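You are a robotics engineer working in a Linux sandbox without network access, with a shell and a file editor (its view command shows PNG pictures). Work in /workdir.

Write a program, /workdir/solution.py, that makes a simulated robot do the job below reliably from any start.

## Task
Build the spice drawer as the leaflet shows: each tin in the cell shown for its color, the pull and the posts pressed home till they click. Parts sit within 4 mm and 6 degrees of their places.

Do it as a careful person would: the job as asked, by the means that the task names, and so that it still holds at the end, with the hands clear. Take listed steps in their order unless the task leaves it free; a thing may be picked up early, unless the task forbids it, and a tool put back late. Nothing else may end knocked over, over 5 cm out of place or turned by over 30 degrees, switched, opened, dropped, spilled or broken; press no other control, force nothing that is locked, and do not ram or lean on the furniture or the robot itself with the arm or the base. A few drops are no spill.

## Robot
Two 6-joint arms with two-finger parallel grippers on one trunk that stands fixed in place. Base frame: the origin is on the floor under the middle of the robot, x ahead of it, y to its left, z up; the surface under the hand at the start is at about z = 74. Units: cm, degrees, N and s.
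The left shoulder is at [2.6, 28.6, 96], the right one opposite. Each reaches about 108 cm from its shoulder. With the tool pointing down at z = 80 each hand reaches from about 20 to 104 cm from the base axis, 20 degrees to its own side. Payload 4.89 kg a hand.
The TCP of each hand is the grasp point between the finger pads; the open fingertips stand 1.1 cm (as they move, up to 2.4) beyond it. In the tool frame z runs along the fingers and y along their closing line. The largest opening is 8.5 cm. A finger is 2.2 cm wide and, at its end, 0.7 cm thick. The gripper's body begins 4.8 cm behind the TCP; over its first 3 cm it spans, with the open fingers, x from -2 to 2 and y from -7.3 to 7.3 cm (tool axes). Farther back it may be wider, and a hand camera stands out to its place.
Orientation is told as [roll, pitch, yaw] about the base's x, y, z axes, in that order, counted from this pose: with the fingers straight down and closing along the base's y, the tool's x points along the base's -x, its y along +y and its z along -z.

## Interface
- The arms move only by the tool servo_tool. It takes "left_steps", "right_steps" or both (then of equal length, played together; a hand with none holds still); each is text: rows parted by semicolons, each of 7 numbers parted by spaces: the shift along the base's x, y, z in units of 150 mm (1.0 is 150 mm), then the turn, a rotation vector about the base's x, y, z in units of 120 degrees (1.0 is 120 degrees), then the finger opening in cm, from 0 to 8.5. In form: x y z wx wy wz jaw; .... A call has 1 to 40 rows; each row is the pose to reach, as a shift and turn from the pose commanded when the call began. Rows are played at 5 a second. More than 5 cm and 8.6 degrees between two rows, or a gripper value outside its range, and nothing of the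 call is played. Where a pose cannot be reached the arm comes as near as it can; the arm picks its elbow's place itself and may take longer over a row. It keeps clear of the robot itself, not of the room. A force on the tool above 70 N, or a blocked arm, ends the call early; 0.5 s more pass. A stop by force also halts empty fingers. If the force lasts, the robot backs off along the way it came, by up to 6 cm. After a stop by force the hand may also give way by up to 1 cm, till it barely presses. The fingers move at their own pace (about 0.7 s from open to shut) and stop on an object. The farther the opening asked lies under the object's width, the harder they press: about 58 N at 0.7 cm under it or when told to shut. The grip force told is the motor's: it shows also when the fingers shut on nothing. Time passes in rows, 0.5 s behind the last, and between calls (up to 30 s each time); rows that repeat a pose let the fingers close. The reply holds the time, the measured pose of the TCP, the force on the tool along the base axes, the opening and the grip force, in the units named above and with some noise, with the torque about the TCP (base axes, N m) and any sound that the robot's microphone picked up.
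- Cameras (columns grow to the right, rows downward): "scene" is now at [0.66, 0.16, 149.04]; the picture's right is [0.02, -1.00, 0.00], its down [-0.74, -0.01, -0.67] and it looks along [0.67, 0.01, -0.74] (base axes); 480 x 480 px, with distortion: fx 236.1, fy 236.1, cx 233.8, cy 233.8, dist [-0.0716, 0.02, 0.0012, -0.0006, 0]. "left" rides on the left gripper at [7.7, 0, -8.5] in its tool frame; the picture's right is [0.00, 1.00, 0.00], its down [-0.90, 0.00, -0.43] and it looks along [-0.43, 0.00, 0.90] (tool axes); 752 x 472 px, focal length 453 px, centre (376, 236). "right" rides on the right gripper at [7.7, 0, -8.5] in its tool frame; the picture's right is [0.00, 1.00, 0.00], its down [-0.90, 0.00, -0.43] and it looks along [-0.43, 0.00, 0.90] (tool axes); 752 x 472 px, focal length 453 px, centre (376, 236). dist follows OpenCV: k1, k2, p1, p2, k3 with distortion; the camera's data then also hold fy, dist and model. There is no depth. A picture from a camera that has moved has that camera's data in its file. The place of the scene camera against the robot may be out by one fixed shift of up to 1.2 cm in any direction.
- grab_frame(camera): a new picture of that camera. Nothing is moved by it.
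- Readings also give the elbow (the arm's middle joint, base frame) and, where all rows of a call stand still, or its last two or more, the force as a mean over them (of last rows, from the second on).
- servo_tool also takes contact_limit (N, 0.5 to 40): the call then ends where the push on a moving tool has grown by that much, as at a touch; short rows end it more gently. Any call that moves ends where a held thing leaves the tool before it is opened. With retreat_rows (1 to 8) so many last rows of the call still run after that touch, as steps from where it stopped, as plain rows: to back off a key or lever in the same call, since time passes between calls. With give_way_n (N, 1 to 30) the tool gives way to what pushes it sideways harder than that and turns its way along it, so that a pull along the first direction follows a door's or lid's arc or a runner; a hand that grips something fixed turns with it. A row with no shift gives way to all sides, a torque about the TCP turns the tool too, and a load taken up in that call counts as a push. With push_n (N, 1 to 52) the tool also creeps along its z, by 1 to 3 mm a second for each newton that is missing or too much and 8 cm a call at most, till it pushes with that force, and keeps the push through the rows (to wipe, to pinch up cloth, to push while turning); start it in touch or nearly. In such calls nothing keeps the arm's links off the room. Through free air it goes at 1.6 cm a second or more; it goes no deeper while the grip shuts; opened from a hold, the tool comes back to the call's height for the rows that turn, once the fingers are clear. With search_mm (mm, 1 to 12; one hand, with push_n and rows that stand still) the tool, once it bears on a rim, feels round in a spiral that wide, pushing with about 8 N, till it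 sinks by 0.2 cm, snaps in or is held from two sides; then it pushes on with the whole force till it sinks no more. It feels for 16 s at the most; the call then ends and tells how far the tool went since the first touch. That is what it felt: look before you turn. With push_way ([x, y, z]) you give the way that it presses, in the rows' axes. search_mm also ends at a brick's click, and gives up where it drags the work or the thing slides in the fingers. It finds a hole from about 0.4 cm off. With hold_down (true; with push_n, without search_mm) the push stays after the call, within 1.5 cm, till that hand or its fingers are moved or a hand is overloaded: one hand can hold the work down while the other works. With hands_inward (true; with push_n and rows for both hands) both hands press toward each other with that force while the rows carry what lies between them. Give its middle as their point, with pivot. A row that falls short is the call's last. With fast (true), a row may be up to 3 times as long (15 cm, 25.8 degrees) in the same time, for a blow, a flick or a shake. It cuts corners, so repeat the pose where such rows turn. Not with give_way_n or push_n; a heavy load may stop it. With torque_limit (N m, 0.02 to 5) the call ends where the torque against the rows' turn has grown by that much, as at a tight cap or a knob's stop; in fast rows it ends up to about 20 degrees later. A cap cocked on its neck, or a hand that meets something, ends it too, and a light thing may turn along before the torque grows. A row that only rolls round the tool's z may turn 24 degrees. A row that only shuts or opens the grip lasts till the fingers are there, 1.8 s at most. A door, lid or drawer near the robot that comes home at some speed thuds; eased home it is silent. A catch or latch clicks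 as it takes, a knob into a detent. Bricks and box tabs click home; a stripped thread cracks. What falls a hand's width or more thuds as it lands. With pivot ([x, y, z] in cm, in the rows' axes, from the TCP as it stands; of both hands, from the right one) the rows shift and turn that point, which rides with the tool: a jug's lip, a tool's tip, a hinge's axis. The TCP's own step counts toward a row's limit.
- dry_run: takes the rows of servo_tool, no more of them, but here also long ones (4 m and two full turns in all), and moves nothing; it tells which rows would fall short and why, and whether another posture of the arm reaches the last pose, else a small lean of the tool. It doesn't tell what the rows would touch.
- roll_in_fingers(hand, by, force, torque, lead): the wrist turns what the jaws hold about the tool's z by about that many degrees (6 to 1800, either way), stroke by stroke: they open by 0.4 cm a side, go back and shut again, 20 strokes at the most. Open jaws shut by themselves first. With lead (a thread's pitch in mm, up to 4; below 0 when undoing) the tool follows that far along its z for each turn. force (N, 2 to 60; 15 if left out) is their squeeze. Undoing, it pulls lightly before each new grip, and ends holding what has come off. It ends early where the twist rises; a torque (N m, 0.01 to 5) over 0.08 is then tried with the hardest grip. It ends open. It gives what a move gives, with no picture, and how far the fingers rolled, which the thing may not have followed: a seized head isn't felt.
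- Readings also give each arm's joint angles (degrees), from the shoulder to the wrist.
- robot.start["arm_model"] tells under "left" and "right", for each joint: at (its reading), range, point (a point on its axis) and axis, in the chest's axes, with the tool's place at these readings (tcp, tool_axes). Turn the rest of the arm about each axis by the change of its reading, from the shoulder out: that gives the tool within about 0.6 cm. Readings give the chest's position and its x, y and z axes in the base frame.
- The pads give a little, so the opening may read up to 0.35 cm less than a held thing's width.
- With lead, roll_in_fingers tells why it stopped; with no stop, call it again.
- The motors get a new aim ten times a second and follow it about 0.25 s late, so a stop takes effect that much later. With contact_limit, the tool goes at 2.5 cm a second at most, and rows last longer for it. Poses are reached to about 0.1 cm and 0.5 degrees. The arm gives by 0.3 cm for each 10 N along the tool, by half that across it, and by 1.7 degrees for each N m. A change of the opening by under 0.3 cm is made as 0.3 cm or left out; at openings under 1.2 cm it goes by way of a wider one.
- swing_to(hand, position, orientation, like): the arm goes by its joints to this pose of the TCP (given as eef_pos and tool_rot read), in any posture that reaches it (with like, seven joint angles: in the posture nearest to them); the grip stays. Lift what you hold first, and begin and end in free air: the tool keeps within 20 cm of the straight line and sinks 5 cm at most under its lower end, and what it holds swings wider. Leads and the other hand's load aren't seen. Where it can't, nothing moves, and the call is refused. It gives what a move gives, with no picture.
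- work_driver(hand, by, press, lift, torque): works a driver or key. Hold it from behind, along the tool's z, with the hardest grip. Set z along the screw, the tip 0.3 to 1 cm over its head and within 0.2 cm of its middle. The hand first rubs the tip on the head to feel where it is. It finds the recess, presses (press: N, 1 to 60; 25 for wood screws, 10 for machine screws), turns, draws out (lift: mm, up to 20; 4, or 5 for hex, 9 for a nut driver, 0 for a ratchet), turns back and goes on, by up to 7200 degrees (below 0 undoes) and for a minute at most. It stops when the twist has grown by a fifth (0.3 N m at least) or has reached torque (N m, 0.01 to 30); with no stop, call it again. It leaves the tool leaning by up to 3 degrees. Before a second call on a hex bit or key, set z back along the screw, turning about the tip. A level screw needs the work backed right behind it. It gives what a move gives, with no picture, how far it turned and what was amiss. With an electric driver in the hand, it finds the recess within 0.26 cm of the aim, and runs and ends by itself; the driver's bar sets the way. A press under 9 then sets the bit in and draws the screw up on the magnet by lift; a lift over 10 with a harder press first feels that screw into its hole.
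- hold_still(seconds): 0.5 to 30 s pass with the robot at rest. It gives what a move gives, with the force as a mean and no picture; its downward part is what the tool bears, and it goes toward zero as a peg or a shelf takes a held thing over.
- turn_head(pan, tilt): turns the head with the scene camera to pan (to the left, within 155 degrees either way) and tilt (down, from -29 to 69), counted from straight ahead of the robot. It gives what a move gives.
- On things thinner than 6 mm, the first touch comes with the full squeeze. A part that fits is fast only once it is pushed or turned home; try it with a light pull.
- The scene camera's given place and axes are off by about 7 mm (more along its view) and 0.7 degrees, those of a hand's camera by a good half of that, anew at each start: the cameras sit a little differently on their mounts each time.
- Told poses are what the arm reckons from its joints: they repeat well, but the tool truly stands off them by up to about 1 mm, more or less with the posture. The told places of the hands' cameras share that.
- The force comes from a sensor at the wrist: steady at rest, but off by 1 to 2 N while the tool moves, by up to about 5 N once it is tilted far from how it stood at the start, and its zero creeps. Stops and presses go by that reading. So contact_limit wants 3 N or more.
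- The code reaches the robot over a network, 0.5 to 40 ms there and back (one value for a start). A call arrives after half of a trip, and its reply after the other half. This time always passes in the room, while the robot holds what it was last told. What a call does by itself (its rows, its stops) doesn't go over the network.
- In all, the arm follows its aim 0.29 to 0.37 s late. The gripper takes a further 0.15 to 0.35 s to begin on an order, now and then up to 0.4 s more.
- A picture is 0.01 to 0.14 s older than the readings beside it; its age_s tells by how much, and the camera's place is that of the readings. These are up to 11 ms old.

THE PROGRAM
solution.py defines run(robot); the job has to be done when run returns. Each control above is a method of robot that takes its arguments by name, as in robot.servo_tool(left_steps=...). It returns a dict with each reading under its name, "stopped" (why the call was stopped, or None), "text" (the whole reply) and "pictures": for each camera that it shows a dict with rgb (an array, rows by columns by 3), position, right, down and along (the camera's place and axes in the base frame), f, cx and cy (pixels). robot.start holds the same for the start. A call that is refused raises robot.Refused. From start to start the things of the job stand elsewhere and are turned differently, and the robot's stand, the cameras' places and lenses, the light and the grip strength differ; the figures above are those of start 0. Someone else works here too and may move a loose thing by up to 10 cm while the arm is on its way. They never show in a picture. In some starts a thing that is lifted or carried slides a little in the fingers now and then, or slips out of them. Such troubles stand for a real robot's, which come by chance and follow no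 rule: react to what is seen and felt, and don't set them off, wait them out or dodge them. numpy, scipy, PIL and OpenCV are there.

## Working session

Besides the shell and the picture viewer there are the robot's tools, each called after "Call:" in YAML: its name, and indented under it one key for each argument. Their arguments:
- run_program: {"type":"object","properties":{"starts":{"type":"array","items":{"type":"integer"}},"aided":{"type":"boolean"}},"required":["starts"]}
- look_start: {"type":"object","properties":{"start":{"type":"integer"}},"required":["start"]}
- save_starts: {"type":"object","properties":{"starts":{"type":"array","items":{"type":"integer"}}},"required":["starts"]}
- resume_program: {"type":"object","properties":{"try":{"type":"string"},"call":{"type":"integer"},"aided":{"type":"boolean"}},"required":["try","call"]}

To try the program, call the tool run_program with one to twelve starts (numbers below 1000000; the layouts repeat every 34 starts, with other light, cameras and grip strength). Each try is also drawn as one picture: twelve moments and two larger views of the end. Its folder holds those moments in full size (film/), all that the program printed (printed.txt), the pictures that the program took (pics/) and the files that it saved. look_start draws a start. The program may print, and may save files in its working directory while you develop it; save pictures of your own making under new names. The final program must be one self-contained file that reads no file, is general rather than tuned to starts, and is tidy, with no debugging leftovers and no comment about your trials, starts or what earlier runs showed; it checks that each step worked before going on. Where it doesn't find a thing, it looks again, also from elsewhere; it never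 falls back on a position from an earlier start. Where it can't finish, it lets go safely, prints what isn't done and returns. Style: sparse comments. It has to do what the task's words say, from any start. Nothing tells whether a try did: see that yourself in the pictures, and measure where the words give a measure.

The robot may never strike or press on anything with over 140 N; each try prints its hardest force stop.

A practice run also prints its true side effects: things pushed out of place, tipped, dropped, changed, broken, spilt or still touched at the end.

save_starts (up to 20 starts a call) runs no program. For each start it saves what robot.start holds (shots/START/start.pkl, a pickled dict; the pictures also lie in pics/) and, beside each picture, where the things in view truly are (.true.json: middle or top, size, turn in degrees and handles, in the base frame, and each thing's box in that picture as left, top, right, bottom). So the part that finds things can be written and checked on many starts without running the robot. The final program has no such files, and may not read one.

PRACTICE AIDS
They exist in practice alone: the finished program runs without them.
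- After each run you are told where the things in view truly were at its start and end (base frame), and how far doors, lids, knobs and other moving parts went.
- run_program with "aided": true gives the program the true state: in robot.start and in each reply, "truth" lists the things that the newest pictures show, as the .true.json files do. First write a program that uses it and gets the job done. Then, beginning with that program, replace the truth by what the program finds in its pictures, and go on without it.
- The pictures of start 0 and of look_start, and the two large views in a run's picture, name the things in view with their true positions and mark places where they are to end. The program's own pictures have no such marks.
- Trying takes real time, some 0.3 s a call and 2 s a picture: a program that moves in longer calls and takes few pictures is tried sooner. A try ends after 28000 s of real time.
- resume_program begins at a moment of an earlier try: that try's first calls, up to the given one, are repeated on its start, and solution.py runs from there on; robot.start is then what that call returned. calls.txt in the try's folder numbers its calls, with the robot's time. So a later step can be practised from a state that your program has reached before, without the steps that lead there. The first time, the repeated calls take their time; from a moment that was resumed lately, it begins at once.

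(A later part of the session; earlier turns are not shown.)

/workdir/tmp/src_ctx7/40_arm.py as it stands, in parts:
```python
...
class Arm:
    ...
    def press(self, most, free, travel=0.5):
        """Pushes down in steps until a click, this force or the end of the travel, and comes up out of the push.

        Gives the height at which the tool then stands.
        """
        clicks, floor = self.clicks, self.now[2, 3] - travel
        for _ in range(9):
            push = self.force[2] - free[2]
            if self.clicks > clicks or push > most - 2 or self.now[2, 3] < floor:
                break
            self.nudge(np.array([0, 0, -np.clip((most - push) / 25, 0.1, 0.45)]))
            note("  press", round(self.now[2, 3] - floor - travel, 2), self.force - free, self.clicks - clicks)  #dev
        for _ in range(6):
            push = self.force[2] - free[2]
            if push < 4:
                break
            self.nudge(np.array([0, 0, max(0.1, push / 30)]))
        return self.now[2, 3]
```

```bash
cd /workdir && cat src/70_job.py
```

```text
# ---------------------------------------------------------------- the job

HOVER = 8.0
WITHDRAWN = pose((0, 0, -11))
REST_PLAY = (4.3, 20.0)
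SWEEPS = [(0, 0.3), (0.15, 0.3), (-0.3, 0.3), (0.45, 0.4), (-0.6, 0.4)]


class Move:
    """One way to handle a part: the arm, the tool's pose in the part's frame, the width held and the opening before.

    yaw: of the wrist as it takes the part. meeting: the part's pose where it is taken from the other hand.
    seat: the part's pose in the box's frame. drop: how far above that it is let go.
    """

    def __init__(self, cost, arm, part, grip, width, jaw, yaw=None):
        self.cost, self.arm, self.part, self.grip, self.width, self.jaw, self.yaw = cost, arm, part, grip, width, jaw, yaw
        self.shape, self.how = part.shape, HANDLING[part.shape]
        self.meeting, self.seat, self.drop, self.tries = None, None, 0, 0
        self.depth = self.how.depth if part.at_home else 4.5

    def but(self, **changes):
        other = copy.copy(self)
        vars(other).update(changes)
        return other

    def reverse(self):
        """Takes the part to be the other way round than was thought."""
        self.grip = self.shape.reverse @ self.grip
        self.part.correct(self.part.pose @ self.shape.reverse)

    @property
    def holding(self):
        return self.arm.jaw == 0 and abs(self.arm.width - self.width + 0.1) < 0.35


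class Draw:
    """One way to slide a part across its length, by two fingers behind one side; with skew it turns by so much."""

    def __init__(self, part, side, skew, distance):
        self.part, self.skew, self.distance = part, skew, distance
        self.jaw = WIDE if part.shape in RESTS else 3.0
        self.lever = (self.jaw / 2 + 0.5) * np.sign(skew)
        self.edge = pose(yaw=side) @ pose((-0.5 * self.lever, part.shape.high[1], 0))
        self.start = part.pose @ self.edge

    def change(self, distance):
        return self.start @ pose(yaw=self.skew) @ pose((0, -distance, 0)) @ inv(self.start)

    def stops(self, hook):
        frame = self.part.pose @ self.edge @ pose(yaw=self.skew)
        return [frame @ shifted(hook, (self.lever, y, z))
                for y, z in ((0.6, HOVER), (0.6, 2), (0.6, 0), (-self.distance, 0))]


class Job(Bench):
    def __init__(self, robot):
        super().__init__(robot)
        self.drawn = dict.fromkeys(STOCK, np.eye(4))
        self.current = None

    # ---- choosing a grip

    @staticmethod
    def judge(planner, T, width, gaps, drops=(0,), hover=HOVER):
        """Cost, wrist yaw, opening and drop for the fingers round a part at this pose, or None if they don't fit."""
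        jaws = [min(width + 2 * side, WIDE) for side in gaps]
        if not planner.arm.posture(T) or not planner.free(backed(T, hover), jaws[0], 0.1):
            return None
        for drop, (k, jaw) in itertools.product(drops, enumerate(jaws)):
            rooms = np.array([planner.room(backed(T, drop + up), jaw) for up in (0, hover / 2)]).min(0)
            if rooms[0] >= 0 and rooms[1] >= 0.1:
                spare, yaw, _ = planner.arm.posture(backed(T, hover))
                return 2 * drop + k + 3 * max(0, 0.6 - rooms[1]) + 0.5 * max(0, 5 - spare), yaw, jaw, drop
        return None

    def takes(self, part, arm):
        """Ways for the arm to get hold of a part as it stands or lies, roughly the best first."""
        planner, shape = self.planner(arm, [part], alone=True), part.shape
        for cost, grip, width in top_grips(shape) * bool(part.upright) + any_grips(shape) * (not part.at_home):
            T = part.pose @ grip
            if T[2, 2] < -0.55 and abs(T[2, 1]) < 0.75 and planner.lowest(T, width) > TABLE_Z:
                fits = self.judge(planner, T, width, HANDLING[shape].gaps)
                if fits:
                    yield Move(cost + fits[0] + 0.6 * (arm is not self.busy), arm, part, grip, width, fits[2], fits[1])

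    def puts(self, take, seat, planner, known):
        """The ways in which this hold lets the part be put in its seat."""
        how = take.how
        level = take.grip[2, 2] < -0.45 and abs(take.grip[2, 1]) < 0.01 and (take.grip @ MOUNT)[2, 2] < -0.5
        for turn in how.turns if level else ():
            goal = self.box.pose @ seat @ pose(yaw=turn) @ take.grip
            key = tuple(np.round(goal.ravel(), 2) + 0)
            if key not in known:
                known[key] = self.judge(planner, goal, take.width, (0.35,), how.drops, how.entry + 4)
            if known[key]:
                cost, yaw, _, drop = known[key]
                yield take.but(cost=take.cost + cost + abs(take.yaw - yaw) / 90, seat=seat @ pose(yaw=turn), drop=drop)

    def moves(self, seat, parts):
        """Ways for either arm to take one of the parts and put it in the seat, the best first."""
        found = []
        for arm, part in itertools.product(self.arms, parts):
            planner, known = self.planner(arm, [part], alone=True), {}
            for take in self.takes(part, arm):
                if len(found) > 8 and take.cost > min(m.cost for m in found) + 3:
                    break
                found += self.puts(take, seat, planner, known)
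        return sorted(found, key=lambda m: m.cost)

    def carrier(self, move, alone=False):
        load = apply(inv(move.grip), move.shape.outline((50, 0, 0))[:, 0])
        return self.planner(move.arm, [move.part], load[::len(load) // 60 + 1], alone)

    def first_with_way(self, moves):
        for move in moves[:4] + moves[4::len(moves) // 12 + 1]:
            start = backed(move.part.pose @ move.grip, move.how.lift + 1.5)
            goal = raised(self.box.pose @ move.seat @ move.grip, move.how.entry + 2.5)
            if self.carrier(move, alone=True).route(start, goal, move.width, 60):
                return [move]
        return None

    def choose(self, shape, seat):
        """The holds, in their order, that bring a part of this shape to the seat. A part out of its place goes first."""
        for part in self.stock(shape):
            holds = not part.at_home and (self.first_with_way(self.moves(seat, [part])) or self.relay(part, seat))
            if holds:
                return holds
        moves = self.moves(seat, self.stock(shape))
        if (not moves or moves[0].cost > 8.5) and self.draw_near(shape, seat, moves[0].cost if moves else np.inf):
            self.look_again(shape)
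            moves = self.moves(seat, self.stock(shape))
        holds = self.first_with_way(moves)
        if not holds:
            raise Trouble("no arm can bring the %s to its place" % shape.name)
        return holds

    # ---- drawing a far part nearer

    def draws(self, shape, seat):
        """The cost of fitting a part after each way to draw it along, with that way."""
        group = [t for t in self.things if t.shape is shape]
        empty = [t for t in self.stock(POST_RACK) if not self.stock(POST)]
        full = Solids(self.placed(*group, *empty) + [t.rest for t in self.things if t not in group and t.seat is None])
        light = Solids([(t.pose, t.shape.solids) for t in empty] + [t.rest for t in self.things if t not in group])
        solids = [(t.home, s) for t in group for s in RESTS.get(shape, []) + shape.solids * (t.seat is None)]
        footprint = np.concatenate([apply(T, [s[:3] + s[3:6] * (u, v, -1) for u in np.linspace(-1, 1, 9) for v in (-1, 1)])
                                    for T, s in solids]) + (0, 0, 0.5)
        distances, skews = (np.arange(1.2, 5.5, 0.6), (0, 15, -15)) if shape in RESTS else (np.arange(2.0, 21, 2), (0, 10, -10, 32, -32))
        middle = shifted(group[0].home, (group[-1].home - group[0].home)[:3, 3] / 2)
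        before = [(t.pose, t.home) for t in group]
        for part, side, skew in itertools.product(self.stock(shape), (0, 180), skews):
            tight = 1.5
            for distance in distances:
                draw = Draw(part, side, skew, distance)
                points = apply(draw.change(distance), footprint)
                astray = np.greater(gap(draw.change(distance) @ middle, inv(self.drawn[shape]) @ middle), REST_PLAY).any()
                if full.distance(points).min() < 0.1 or (astray if shape in RESTS else light.distance(points).min() < 0.5):
                    break
                self.move_stock(shape, draw.change(distance))
                moves = self.moves(seat, [part])
                for thing, was in zip(group, before):
                    thing.pose, thing.home = was
                if moves:
                    yield moves[0].cost + 0.1 * distance + tight + bool(skew) + (light.distance(points).min() < 0), draw
                    tight /= 2

    def draw_near(self, shape, seat, cost):
        """Hooks a part that is hard to reach and slides it, with its rest, to where it is easier; tells whether it did."""
        if not shape.period or not all(t.at_home for t in self.stock(shape)):
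            return False
        for new_cost, draw in sorted(self.draws(shape, seat), key=lambda d: d[0]):
            for hook, arm in itertools.product(hooks(draw.jaw), self.nearest_arms(draw.part.pose[:3, 3])):
                planner, stops = self.planner(arm, [draw.part], alone=True), draw.stops(hook)
                if new_cost < cost - 1.5 and all(min(planner.room(T, draw.jaw)) > -0.25 for T in stops):
                    note("draw", shape.name, arm.name, draw.distance, round(cost, 1), round(new_cost, 1), angles(stops[0] @ DOWN), draw.skew)  #dev
                    self.use(arm)
                    if self.go(arm, stops[:1], self.planner(arm), draw.jaw):
                        self.pull_along(arm, draw, hook)
                        return True
        return False

    def pull_along(self, arm, draw, hook):
        self.sight(draw.part, arm.look())
        _, above, behind, end = draw.stops(hook)
        way = (end - behind)[:3, 3] / gap(end, behind)[0]
        arm.move(above, step=1.5, rest=1)
        if arm.move(behind, step=0.4, contact_limit=5):
            arm.move(end, step=0.4, contact_limit=10)
            slid = max(0, draw.distance - gap(arm.now, end)[0])
            self.move_stock(draw.part.shape, draw.change(slid))
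            self.drawn[draw.part.shape] = draw.change(slid) @ self.drawn[draw.part.shape]
            arm.move(shifted(arm.now, -0.7 * way), step=0.5)
        arm.move(raised(arm.now, 6), step=1.2)

    # ---- taking a part

    def take(self, move):
        arm, part = move.arm, move.part
        self.use(arm)
        planner = self.planner(arm)
        hovers = (backed(part.pose @ move.grip, HOVER + more) for more in (4, 2, 0))
        if not self.go(arm, (T for T in hovers if planner.free(T, WIDE, 0.3)), planner):
            if not self.go(arm, [backed(part.pose @ move.grip, HOVER)], planner, move.jaw):
                raise Trouble("no way to the " + part.shape.name)
        if part.upright:
            self.sight(part, arm.look())
        goal = part.pose @ move.grip
        if np.any(np.less(self.planner(arm, [part]).room(goal, move.jaw), (-0.5, -0.25))):
            raise Trouble("no room for the fingers at the " + part.shape.name)
        self.current = move
        arm.move(backed(goal, move.depth + 1.5), move.jaw, step=1.5, rest=1)
        if arm.play(arm.line(arm.now, goal, 0.5) + [goal], contact_limit=5) or gap(arm.now, goal)[0] < 0.2:
            arm.grip(0)
        if not move.holding:
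            part.misses += 1
            raise Trouble("the fingers missed the " + part.shape.name)
        move.grip = inv(part.pose) @ arm.now
        if part.at_home:
            arm.move(backed(arm.now, move.how.lift + 1.5), step=0.8)
        elif self.stuck(move, backed(arm.now, move.how.entry + 1.5)):
            self.let_go(move)
            raise Trouble("the %s is stuck" % part.shape.name)
        self.check_hold(move)

    @staticmethod
    def stuck(move, goal):
        """Lifts the held part to the goal; where something heavy comes along, it goes back down and tells so."""
        arm, start = move.arm, move.arm.now
        if arm.move(goal, step=0.5, rest=1, contact_limit=7) or not arm.stopped or not move.holding:
            return False
        note("  STUCK", arm.force)  #dev
        arm.lower(start[2, 3], 10)
        return True

    @staticmethod
    def check_hold(move):
        if not move.holding:
            move.part.pose = move.arm.now @ inv(move.grip)
            raise Trouble("the %s slipped out of the fingers" % move.shape.name)

    def in_hand(self, move, view):
        """The pose of the held part; where it has plainly slid in the fingers, the grip is set right."""
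        shape, turn = move.shape, bool(move.shape.period)
        square = pose(yaw=angles(move.grip @ DOWN)[0] * (not turn))
        guess = view.hand @ inv(move.grip) @ square
        firm = Fit(shape, guess, [view], (0.1 if turn else 0.35, 0.25, 0, 0, 0, 0.6 * turn),
                   spread=(0.01 if turn else 0.15, 0.1, 0.01, 0, 0, 0.2 * turn))
        slid = Fit(shape, guess, [view], (1.5, 0.25, 2.0, 0, 8, 0.5 * turn))
        note("in hand", view.number, "q %.2f n %d" % (firm.quality, firm.seen), untwist(inv(guess) @ firm.pose)[[0, 1, 5]], "loose %.2f" % slid.quality, untwist(inv(guess) @ slid.pose)[[0, 2, 4]])  #dev
        margin = 0.12 if move.tries > 1 else 0.33
        margin += getattr(move, 'blind', 0)  #dev
        if slid.quality > firm.quality + margin and np.greater(gap(guess, slid.pose), (0.5, 2.5)).any():
            note("  SLID")  #dev
            move.grip = square @ inv(slid.pose) @ view.hand
            firm = slid
        if shape is PULL and pull_reversed(view, firm.pose):
            move.reverse()
            raise Trouble("the pull is held back to front")
        return firm.pose @ inv(square)

    def carry(self, move, goals):
        there = self.go(move.arm, goals, self.carrier(move), move.width, holding=True)
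        self.check_hold(move)
        if not there:
            raise Trouble("no way on with the " + move.shape.name)

    def let_go(self, move):
        arm = move.arm
        arm.grip(min(max(arm.width, move.width + 0.7), WIDE))
        if arm.now[2, 3] < CARRY_Z + 7:
            arm.move(backed(arm.now, move.depth + 1), step=1)
            arm.move(backed(arm.now, 5), WIDE, step=1.2, rest=1)
        self.current = None

    def set_down(self, move):
        """Puts the held part back."""
        arm, part, lift = move.arm, move.part, move.how.lift
        self.carry(move, [backed(part.pose @ move.grip, lift + 2 if part.at_home else move.how.entry + 1.5)])
        goal = part.pose @ move.grip
        if part.at_home and lift > 0.3:
            view = arm.look()
            goal = part.pose @ inv(self.in_hand(move, view)) @ view.hand
            arm.move(raised(goal, lift + 0.5), step=0.5, contact_limit=5)
            self.ease_in(arm, goal, lift, part.pose)
            arm.lower(goal[2, 3] - 0.3, 5)
        elif arm.move(backed(goal, 0.8), step=0.5, contact_limit=5):
            arm.move(backed(goal, -0.5), step=0.12, contact_limit=3)
        self.let_go(move)

    # ---- passing a fallen part from hand to hand

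    def meeting(self, giver, taker, planners):
        """A pose of the part in the air at which one hand can take it from the other, or None."""
        a, b = giver.grip[:3, 2], taker.grip[:3, 2]
        if giver.arm is taker.arm or not -0.3 < a @ b < 0.8:
            return None
        if apart(hand_at(giver.grip, giver.jaw), hand_at(taker.grip, taker.jaw)) < 0.5:
            return None
        across, up = (b - a) * giver.arm.side / np.linalg.norm(a - b), -(a + b) / np.linalg.norm(a + b)
        frame = pose((giver.grip[:3, 3] + taker.grip[:3, 3]) / 2)
        frame[:3, :3] = np.c_[np.cross(across, up), across, up]
        for yaw, x in itertools.product((0, 25, -25, 50, -50), (58, 48, 68)):
            T = pose((x, 0, 102), yaw) @ inv(frame)
            stops = {m: (T @ m.grip, T @ m.grip @ WITHDRAWN) for m in (giver, taker)}
            if all(planners[m.arm].free(P, WIDE, 2) for m in stops for P in stops[m]):
                (held, left), (taken, before) = ([m.arm.spheres(P, m.jaw) for P in stops[m]] for m in stops)
                if apart(held, taken) > 0.49 and min(apart(held, before), apart(left, taken)) > 4.2:
                    return T
        return None

    def relay(self, part, seat):
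        """Holds by one hand and the other that bring a part from where it lies to its seat, or None."""
        planners = {arm: self.planner(arm, [part], alone=True) for arm in self.arms}
        chains = [[take] for arm in self.arms for take in itertools.islice(self.takes(part, arm), 150)]
        side, lasts, middles = HANDLING[part.shape].gaps[0], [], []
        for arm in self.arms:
            known = {}
            for (cost, grip, width), up in itertools.product(top_grips(part.shape), (0, 0.6)[:1 + (part.shape is POST)]):
                hold = Move(cost + up, arm, part, raised(grip, up), width, width + 2 * side, 0)
                lasts += sorted(self.puts(hold, seat, planners[arm], known), key=lambda m: m.cost)[:1]
            middles += [Move(cost, arm, part, grip, width, min(width + 2 * side, WIDE)) for cost, grip, width in any_grips(part.shape)[::7]]

        def joined(takers):
            pairs = sorted(itertools.product(chains, takers), key=lambda p: p[0][-1].cost + p[1].cost)
            meetings = ((chain, taker, self.meeting(chain[-1], taker, planners)) for chain, taker in pairs)
            return next((chain + [taker.but(meeting=T)] for chain, taker, T in meetings if T is not None), None)

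        holds = joined(lasts)
        if not holds:
            chains = [chain for chain in (joined([middle]) for middle in middles) if chain]
            holds = joined(lasts)
        return holds

    def hand_over(self, giver, taker):
        part, before = giver.part, giver.part.pose
        self.carry(giver, [taker.meeting @ giver.grip])
        part.pose = giver.arm.now @ inv(giver.grip)
        goal = part.pose @ taker.grip
        if self.go(taker.arm, [goal @ WITHDRAWN], self.planner(taker.arm), taker.jaw):
            if taker.arm.move(goal, step=0.5, rest=1, contact_limit=5):
                taker.arm.grip(0)
            if not taker.holding:
                taker.arm.grip(taker.jaw)
                taker.arm.move(goal @ WITHDRAWN, step=1.5)
        if not taker.holding:
            self.park(taker.arm)
            self.check_hold(giver)
            part.pose = before
            raise Trouble("the %s could not change hands" % part.shape.name)
        self.current = taker
        giver.arm.grip(giver.jaw)
        giver.arm.move(giver.arm.now @ WITHDRAWN, step=1.5)
        self.use(taker.arm)
        part.pose = part.home

    # ---- putting it in

    def peeks(self, move, planner):
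        """Tool poses near the seat that show much of the box."""
        above = raised(self.box.pose @ move.seat @ move.grip, move.how.entry + 2.5)
        inward = np.r_[self.box.pose[:2, 3] - above[:2, 3], 0]
        inward *= min(0.7, 8 / max(np.linalg.norm(inward), 1))
        up = np.array([0, 0, max(2, CARRY_Z - planner.lowest(above, move.width))])
        poses = (shifted(above, a * inward + b * up) for a, b in ((1, 1), (0.5, 1), (0, 1), (1, 0.5), (0, 0.5), (0, 0)))
        return (T for T in poses if planner.free(T, move.width, 0.3))

    def find_box(self, move):
        arm = move.arm
        self.carry(move, self.peeks(move, self.carrier(move)))
        view = arm.look()
        held = [(self.in_hand(move, view), move.shape.solids)]
        for wide in (False, True):
            for T in find(BOX, 1, [view], self.box.pose, (13, 13), []) if wide else [self.box.pose]:
                self.set_box(turned_like(T, self.box.pose))
                fit = Fit(BOX, self.box.pose, [view], (1, 1, 0.15, 0, 0, 2), self.placed(self.box, move.part) + held, (1, 1, 0.04, 0, 0, 2))
                note("box", "q %.2f n %d" % (fit.quality, fit.seen), untwist(inv(self.box.pose) @ fit.pose)[[0, 1, 2, 5]], fit.doubt[[0, 1, 2, 5]])  #dev
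                if fit.seen <= 25 and not wide:
                    return
                expected = not wide and np.less(gap(fit.pose, self.box.pose), (0.3, 0.7)).all()
                if fit.quality > (0.25 if expected else 0.42) and fit.seen > 25:
                    return self.set_box(fit.pose)
        raise Trouble("the box is not where it was")

    def aim(self, move):
        """Looks at the drawer and the held part from close by; gives the tool's pose with the part in its seat."""
        view = move.arm.look()
        held = self.in_hand(move, view)
        base = self.seated(FRONT)[0] if move.shape is PULL else self.box
        around = self.placed(base, move.part) + [(held, move.shape.solids)]
        fit = Fit(base.shape, base.pose, [view], (0.3, 0.3, 0.1, 0, 0, 0.5), around, (0.06, 0.06, 0.02, 0, 0, 0.12))
        note("base", "q %.2f n %d" % (fit.quality, fit.seen), untwist(inv(base.pose) @ fit.pose)[[0, 1, 2, 5]], fit.doubt[[0, 1, 2, 5]])  #dev
        if fit.quality * min(fit.seen, 25) > 10.5:
            self.set_box(fit.pose @ inv(base.pose) @ self.box.pose)
        return self.box.pose @ move.seat @ inv(held) @ view.hand

    @staticmethod
    def ease_in(arm, goal, entry, frame):
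        """Lowers a part through its entry by feel: it follows chamfers and sweeps over a rim that it lands on."""
        axes, enough = frame[:3, :3], min(0.6, entry / 2)
        free, load, sweeps = arm.nudge(np.zeros(3)), np.zeros(6), 0
        for _ in range(30):
            force, depth = load[:3] @ axes, goal[2, 3] + entry - arm.now[2, 3]
            note("  depth %.2f" % depth, "at", (arm.now[:3, 3] - goal[:3, 3]) @ axes[:, :2], "F", force, "M", load[3:] @ axes)  #dev
            if force[2] < 1.5 and depth > enough:
                return True
            if force[2] < 1.5:
                shifts = [(0, 0, -0.2 if depth > -0.3 else -0.3)]
            elif np.hypot(*force[:2]) > max(1.0, 0.5 * force[2]):
                shifts = [(*(0.1 * force[:2] / np.hypot(*force[:2])), 0)]
            elif depth > enough:
                return True
            elif sweeps < len(SWEEPS):
                along, across = SWEEPS[sweeps]
                side = np.r_[np.arange(0.1, across + 0.01, 0.1), across, np.arange(across - 0.1, -0.01, -0.1)]
                shifts = [(along, y, 0) for y in np.r_[0, side, -side]]
                sweeps += 1
                note("  sweep", along, across)  #dev
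            else:
                return False
            load = arm.nudge(*(axes @ by for by in shifts)) - free
        return False

    def sink(self, move, goal, free):
        """Lowers a part to its seat. A long one that binds on the way is turned as the torque on it asks."""
        arm, how = move.arm, move.how
        for _ in range(8):
            arm.lower(goal[2, 3] + move.drop - 0.15, 10)
            left = arm.now[2, 3] - goal[2, 3]
            if left < move.drop + how.slack or not move.shape.period or not move.holding:
                return
            pivot = apply(self.box.pose @ move.seat, (0, 0, move.shape.low[2] + (how.entry + left) / 2))
            load, axis = arm.nudge(np.array([0, 0, -0.2])) - free, arm.now[:3, 1]
            torque = (load[3:] + np.cross(arm.now[:3, 3] - pivot, load[:3]) / 100) @ axis
            note("  binds", round(left, 2), load, round(torque, 2))  #dev
            turn = pose(pivot) @ twist(np.r_[0, 0, 0.3, 1.5 * np.sign(torque) * axis]) @ pose(-pivot)
            arm.move(turn @ arm.now, rest=1)

    def insert(self, move):
        """One try to get the held part into its place; gives how far above its seat it stands and the free load."""
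        arm, how = move.arm, move.how
        self.find_box(move)
        aside = self.box.pose[:3, 0] * (-0.4 if move.shape is FRONT else 0)
        goal = shifted(self.box.pose @ move.seat @ move.grip, aside)
        self.carry(move, [raised(goal, how.entry + 2.5)])
        arm.move(raised(goal, how.entry + (1.3 if move.shape is FRONT else 0.8)), step=0.5, rest=2, contact_limit=6)
        self.check_hold(move)
        goal = self.aim(move)
        if move.shape is FRONT:
            arm.move(raised(shifted(goal, aside), how.entry + 0.4), step=0.5, rest=1)
        arm.settle(raised(goal, how.entry + 0.4))
        free = np.r_[arm.force, arm.torque]
        if self.ease_in(arm, goal, how.entry, self.box.pose @ move.seat):
            self.sink(move, goal, free)
        self.check_hold(move)
        left = arm.now[2, 3] - goal[2, 3]
        note("  left", round(left, 2))  #dev
        return left, free

    def put(self, move):
        arm, part, how = move.arm, move.part, move.how
        clicks = arm.clicks
        for _ in range(3):
            move.tries += 1
            left, free = self.insert(move)
            if left < move.drop + how.slack or self.stuck(move, raised(arm.now, how.entry + 2.5 - left)):
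                break
        else:
            if part.shape is PULL:
                move.reverse()
            raise Trouble("the %s would not go in" % part.shape.name)
        if how.click and arm.clicks == clicks:
            arm.press(48, free, left + 0.4)
        part.seat = move.seat
        self.set_box(self.box.pose)
        self.let_go(move)
        view = arm.look()
        fit = Fit(part.shape, part.pose, [view], (0.4, 0.3, 1.0, 0, 2, 1 * bool(part.shape.period)), self.placed(part))
        note("seated", view.number, "q %.2f n %d" % (fit.quality, fit.seen), untwist(inv(part.pose) @ fit.pose))  #dev
        if arm.clicks == clicks if how.click else abs(left) > 0.2 or fit.quality < 0.3:
            self.press_home(part, arm)

    def press_home(self, part, arm):
        """Presses on the part's top with a fingertip, and so feels whether it is home."""
        how, planner = HANDLING[part.shape], self.planner(arm, [part])
        spots = (part.pose @ T for T in presses())
        spots = sorted((T for T in spots if planner.free(T, 0, 0.1) and planner.free(raised(T, 6), WIDE, 0.3)),
                       key=lambda T: 4 * gap(T, tool(T[:3, 3], angles(T @ DOWN)[0]))[1] + gap(T, arm.now)[1])
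        if not self.go(arm, (raised(T, 6) for T in spots), self.planner(arm), 0):
            raise Trouble("the %s can't be pressed home" % part.shape.name)
        top, clicks, free = arm.now[2, 3] - 6, arm.clicks, arm.nudge(np.zeros(3))
        arm.lower(top - 0.6, 5, step=0.4)
        left = arm.press(50 if how.click else 15, free, arm.now[2, 3] - top + 0.5) - top
        note("  pressed home", round(left, 2), arm.clicks - clicks)  #dev
        arm.move(raised(arm.now, 6), step=1.2)
        if arm.clicks == clicks if how.click else abs(left) > 0.3:
            part.pose, part.seat = raised(part.pose, max(left, 0)), None
            raise Trouble("the %s is not home" % part.shape.name)

    # ---- the steps

    def stages(self):
        """The leaflet's steps, each with the shapes and seats of its parts."""
        front = pose((-15.48, 0, 6.0), -90)
        return [[(LONG, pose((0, y, 0))) for y in ROWS],
                [(SHORT, pose((x, 0, 0), 90)) for x in COLUMNS],
                [(FRONT, front)],
                [(PULL, front @ pose((0, -0.69, -0.05)))],
                [(TINS[colour], pose((*self.plan[colour], 2.4))) for colour in TINS],
                [(POST, pose((x, y, 4.8))) for x, y in HOLES],
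                [(RAIL, pose((0, y, 4.6))) for y in (-10.4, 10.4)]]

    def free_hand(self):
        """After a trouble, leaves the hand empty and above the things."""
        move = self.current
        if move and move.holding:
            with contextlib.suppress(Trouble):
                self.set_down(move)
        if self.current:
            if move.holding:
                move.arm.lower(TABLE_Z, 4, step=0.5)
                move.part.pose = move.arm.now @ inv(move.grip)
            self.let_go(move)

    def fit(self, holds):
        for m in holds: note("chose", m.shape.name, m.arm.name, round(m.cost, 1), "w", m.width, "grip", m.grip[:3, 3], angles(m.grip @ DOWN), "at", angles((m.part.pose if m.meeting is None else m.meeting) @ m.grip @ DOWN), round(m.jaw, 1), m.drop)  #dev
        self.take(holds[0])
        for giver, taker in zip(holds, holds[1:]):
            self.hand_over(giver, taker)
        self.put(holds[-1])

    def fit_all(self, stage):
        """Fits the parts of one step; a part that can't be got hold of waits for the others."""
        troubles = 0
        while stage:
            (shape, seat), holds = stage[0], None
            note("=====", shape.name)  #dev
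            try:
                holds = self.choose(shape, seat)
                self.fit(holds)
                stage = stage[1:]
            except Trouble as trouble:
                note("TROUBLE", trouble)  #dev
                troubles += 1
                self.free_hand()
                if troubles > 8:
                    raise
                self.look_again(shape)
                stage = stage if holds else stage[1:] + stage[:1]

    def build(self):
        self.look_round()
        for stage in self.stages():
            self.fit_all(stage)


def run(robot):
    job = Job(robot)
    try:
        job.build()
        print("The spice drawer is built.")
    except Trouble as trouble:
        left = [shape.name for shape, count in STOCK.items() for _ in range(count - len(job.seated(shape)))]
        print("Stopped: %s. Not fitted: %s." % (trouble, ", ".join(left)))
    for arm in job.arms:
        with contextlib.suppress(Trouble):
            job.park(arm)
```

```bash
cd /workdir && sed -i 's/self.force - free, self.clicks - clicks)/self.force - free[:3], self.clicks - clicks)/' src/40_arm.py && cat dev/tilt.py dev/lg.sh && for s in 125 128; do echo "== $s"; dev/lg.sh 024 $s | grep -E "TILT|binds|  left|STUCK|TROUBLE|=====" | cut -c1-150 | head -50; done
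```

```text
_take = Job.take
def take(self, move):
    _take(self, move)
    key = id(move.part)
    if key not in self.seen:
        self.seen.add(key)
        if move.shape in (LONG, SHORT, RAIL, FRONT):
            a = self.rng.choice([-1, 1]) * self.rng.uniform(2.5, 5) * (0.5 if move.shape is FRONT else 1)
            note("TILT", move.shape.name, round(a, 1))
            move.grip = move.grip @ twist([0, 0, 0, 0, a, 0]); move.blind = 1
        if move.shape is PULL:
            note("TILT pull shift")
            move.grip = shifted(move.grip, (0.25 * self.rng.choice([-1, 1]), 0, 0)); move.blind = 1
Job.take = take
def build(self):
    self.seen = set()
    self.look_round()
    self.rng = np.random.default_rng(int(abs(self.box.pose[0, 3]) * 1000))
    for stage in self.stages():
        self.fit_all(stage)
Job.build = build
#!/bin/bash
# lg.sh run start [from-pattern]
sed -n "/${3:-=====}/,\$p" /workdir/runs/$1_start$2/log.txt | grep -v '^    ~' | sed -E 's/ +/ /g; s/\[ /[/g; s/ \]/]/g' | cut -c1-${W:-170}
== 125
===== long divider
TILT long divider 2.7
 binds 1.56 [-0.9 2.5 6. 0.28 0.03 -0.02] -0.12
 binds 1.54 [-1.2 -0.3 4.2 0.24 -0.03 -0.04] 0.03
 binds 1.52 [-1. 2.3 4.3 0.06 0.02 -0.04] -0.24
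 binds 1.54 [-0.6 -0.8 4.3 0.36 -0.01 0.01] 0.16
 binds 1.53 [-0.1 3.1 4. -0.2 0.03 0.] -0.51
 binds 1.5 [-0.8 -0.3 4.4 0.19 0.06 -0.01] -0.03
 binds 1.52 [-1.4 -0.8 3.8 0.33 -0.03 -0.03] 0.16
 binds 1.49 [-1.1 -0.1 4.5 0. 0.01 -0.04] -0.23
 binds 1.46 [0. 3.1 5.7 0.02 0.07 0.] -0.39
 binds 1.46 [-1. -0.5 4.3 0.41 -0.01 0.15] 0.2
 binds 1.43 [0. 3. 5.1 -0.14 0.06 0.02] -0.51
 binds 1.45 [-0.4 -0.7 4.6 0.3 0.07 0.01] 0.08
 binds 1.41 [0.1 1.9 4.7 0.06 0.1 -0.01] -0.26
 binds 1.44 [0. -0.3 4.5 0.28 0.08 0.03] 0.05
 binds 1.43 [-0.1 1.2 4.8 0.1 0.07 -0.01] -0.2
 binds 1.41 [-0.6 -0.5 5. 0.31 0.05 0.04] 0.06
 binds 1.37 [0.4 4. 5.7 -0.31 0.09 0.02] -0.74
 binds 1.39 [-0.2 0. 4.2 0.41 0.03 0.03] 0.19
 binds 1.37 [0.2 3.2 4.5 -0.14 0.11 0.03] -0.49
 binds 1.37 [0. -0.4 4.3 0.3 0.08 0.05] 0.08
== 128
===== long divider
TILT long divider 3.9
 binds 1.62 [-0.1 0.7 5.2 -0.29 0.07 -0.03] 0.04
 binds 1.61 [0. -2.3 5.3 0.15 0.04 -0.02] -0.51
 binds 1.6 [-0.8 1.2 5.4 -0.52 0.08 -0.02] 0.27
 binds 1.57 [-0.6 -2.6 5.9 0.03 -0.02 0.03] -0.43
 binds 1.59 [-1.1 1. 5. -0.49 -0.03 0.01] 0.26
 binds 1.55 [0.2 -1.1 5.9 0.31 0.09 -0.03] -0.66
 binds 1.55 [-0.4 1.5 6.3 -0.52 0.07 -0.04] 0.24
 binds 1.56 [0. -0.5 6.2 0.33 0.07 0.] -0.67
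 binds 1.54 [0.6 -3.5 3.9 -0.24 0.14 -0.01] -0.08
 binds 1.56 [-0.8 0.1 4.7 -0.26 0.01 0.03] 0.02
 binds 1.53 [-0.6 -2.9 4.8 -0.09 -0.02 0.05] -0.26
 binds 1.54 [0.1 -0.6 3.6 -0.27 0.12 -0.04] 0.06
 binds 1.52 [-0.5 -3.1 4.3 -0.04 0. 0.01] -0.29
 binds 1.52 [-1.8 0.8 2.9 -0.59 -0.05 0.03] 0.46
 binds 1.51 [-1.4 -3.2 4.2 0.06 -0.13 0.05] -0.39
 binds 1.5 [-1.1 0.7 3.8 -0.53 0.01 0.] 0.35
 binds 1.51 [-0.3 -3.5 5.5 0.28 0.03 0.01] -0.69
 binds 1.52 [-1.4 1.2 2.8 -0.63 -0.08 0.01] 0.52
 binds 1.51 [-0.9 -2.9 4.3 0.17 -0.07 0.04] -0.5
 binds 1.54 [-0.9 0.5 3.5 -0.29 0.01 0.02] 0.12
 binds 1.53 [-0.3 -3.1 4.7 0.18 0.01 0.] -0.53
 binds 1.49 [-1.2 1.3 5. -0.36 -0.01 -0.01] 0.14
 binds 1.5 [-0.7 -3. 5.2 0.19 0. 0.] -0.57
 binds 1.53 [-0.8 0.8 4.5 -0.52 0.04 -0.01] 0.31
TROUBLE the long divider would not go in
===== long divider
===== long divider
TILT long divider 4.1
 binds 3.48 [-0.1 4.8 3.6 -0.34 0. 0.03] 0.4
 binds 3.32 [-1.7 2.3 4.3 -0.09 0.02 0.02] 0.02
 binds 3.11 [-0.1 -0.1 4.2 -0.11 0.12 -0.09] -0.04
 binds 3.23 [-1.2 2.6 3.5 -0.27 0.08 -0.04] 0.24
 binds 3.07 [-1. -1. 4.4 0.02 0.06 0.01] -0.22
 binds 3.28 [-1. 2.4 3.8 -0.09 0.07 -0.04] 0.05
 binds 2.54 [-0.8 -3.1 2. -0.17 0. 0.06] -0.01
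 binds 2.26 [-0.7 -0.1 3.6 -0.5 0.05 0.03] 0.37
 binds 2.87 [-1.9 -5. 4.7 -0.13 0.07 -0.01] -0.2
 binds 2.81 [0.3 -2.9 3.2 -0.37 0.11 -0.11] 0.17
 binds 2.35 [0.5 -5.7 3.6 -0.48 0.02 -0.18] 0.17
 binds 2.29 [-0.3 -5.5 4.2 -0.09 0.06 -0.02] -0.23
 binds 2.3 [0. -3.3 4.2 -0.26 0.05 -0.03] 0.01
 binds 2.28 [0.3 -3.7 4.6 0.17 -0.01 -0.09] -0.45
 binds 2.3 [-0.3 -2.3 4.8 -0.59 0.02 -0.01] 0.35
 binds 2.29 [0.2 -3.7 4.6 -0.06 -0.04 0.01] -0.22
 binds 2.26 [-0.7 -0.7 4.6 -0.28 -0.02 0.01] 0.1
 binds 2.25 [-0.3 -1.1 4.6 0.06 0.05 0.01] -0.26
 binds 2.26 [-1. 0. 4. -0.33 -0.01 0.04] 0.19
 binds 2.24 [-1.3 -0.6 4.2 0. -0.01 0.07] -0.17
```

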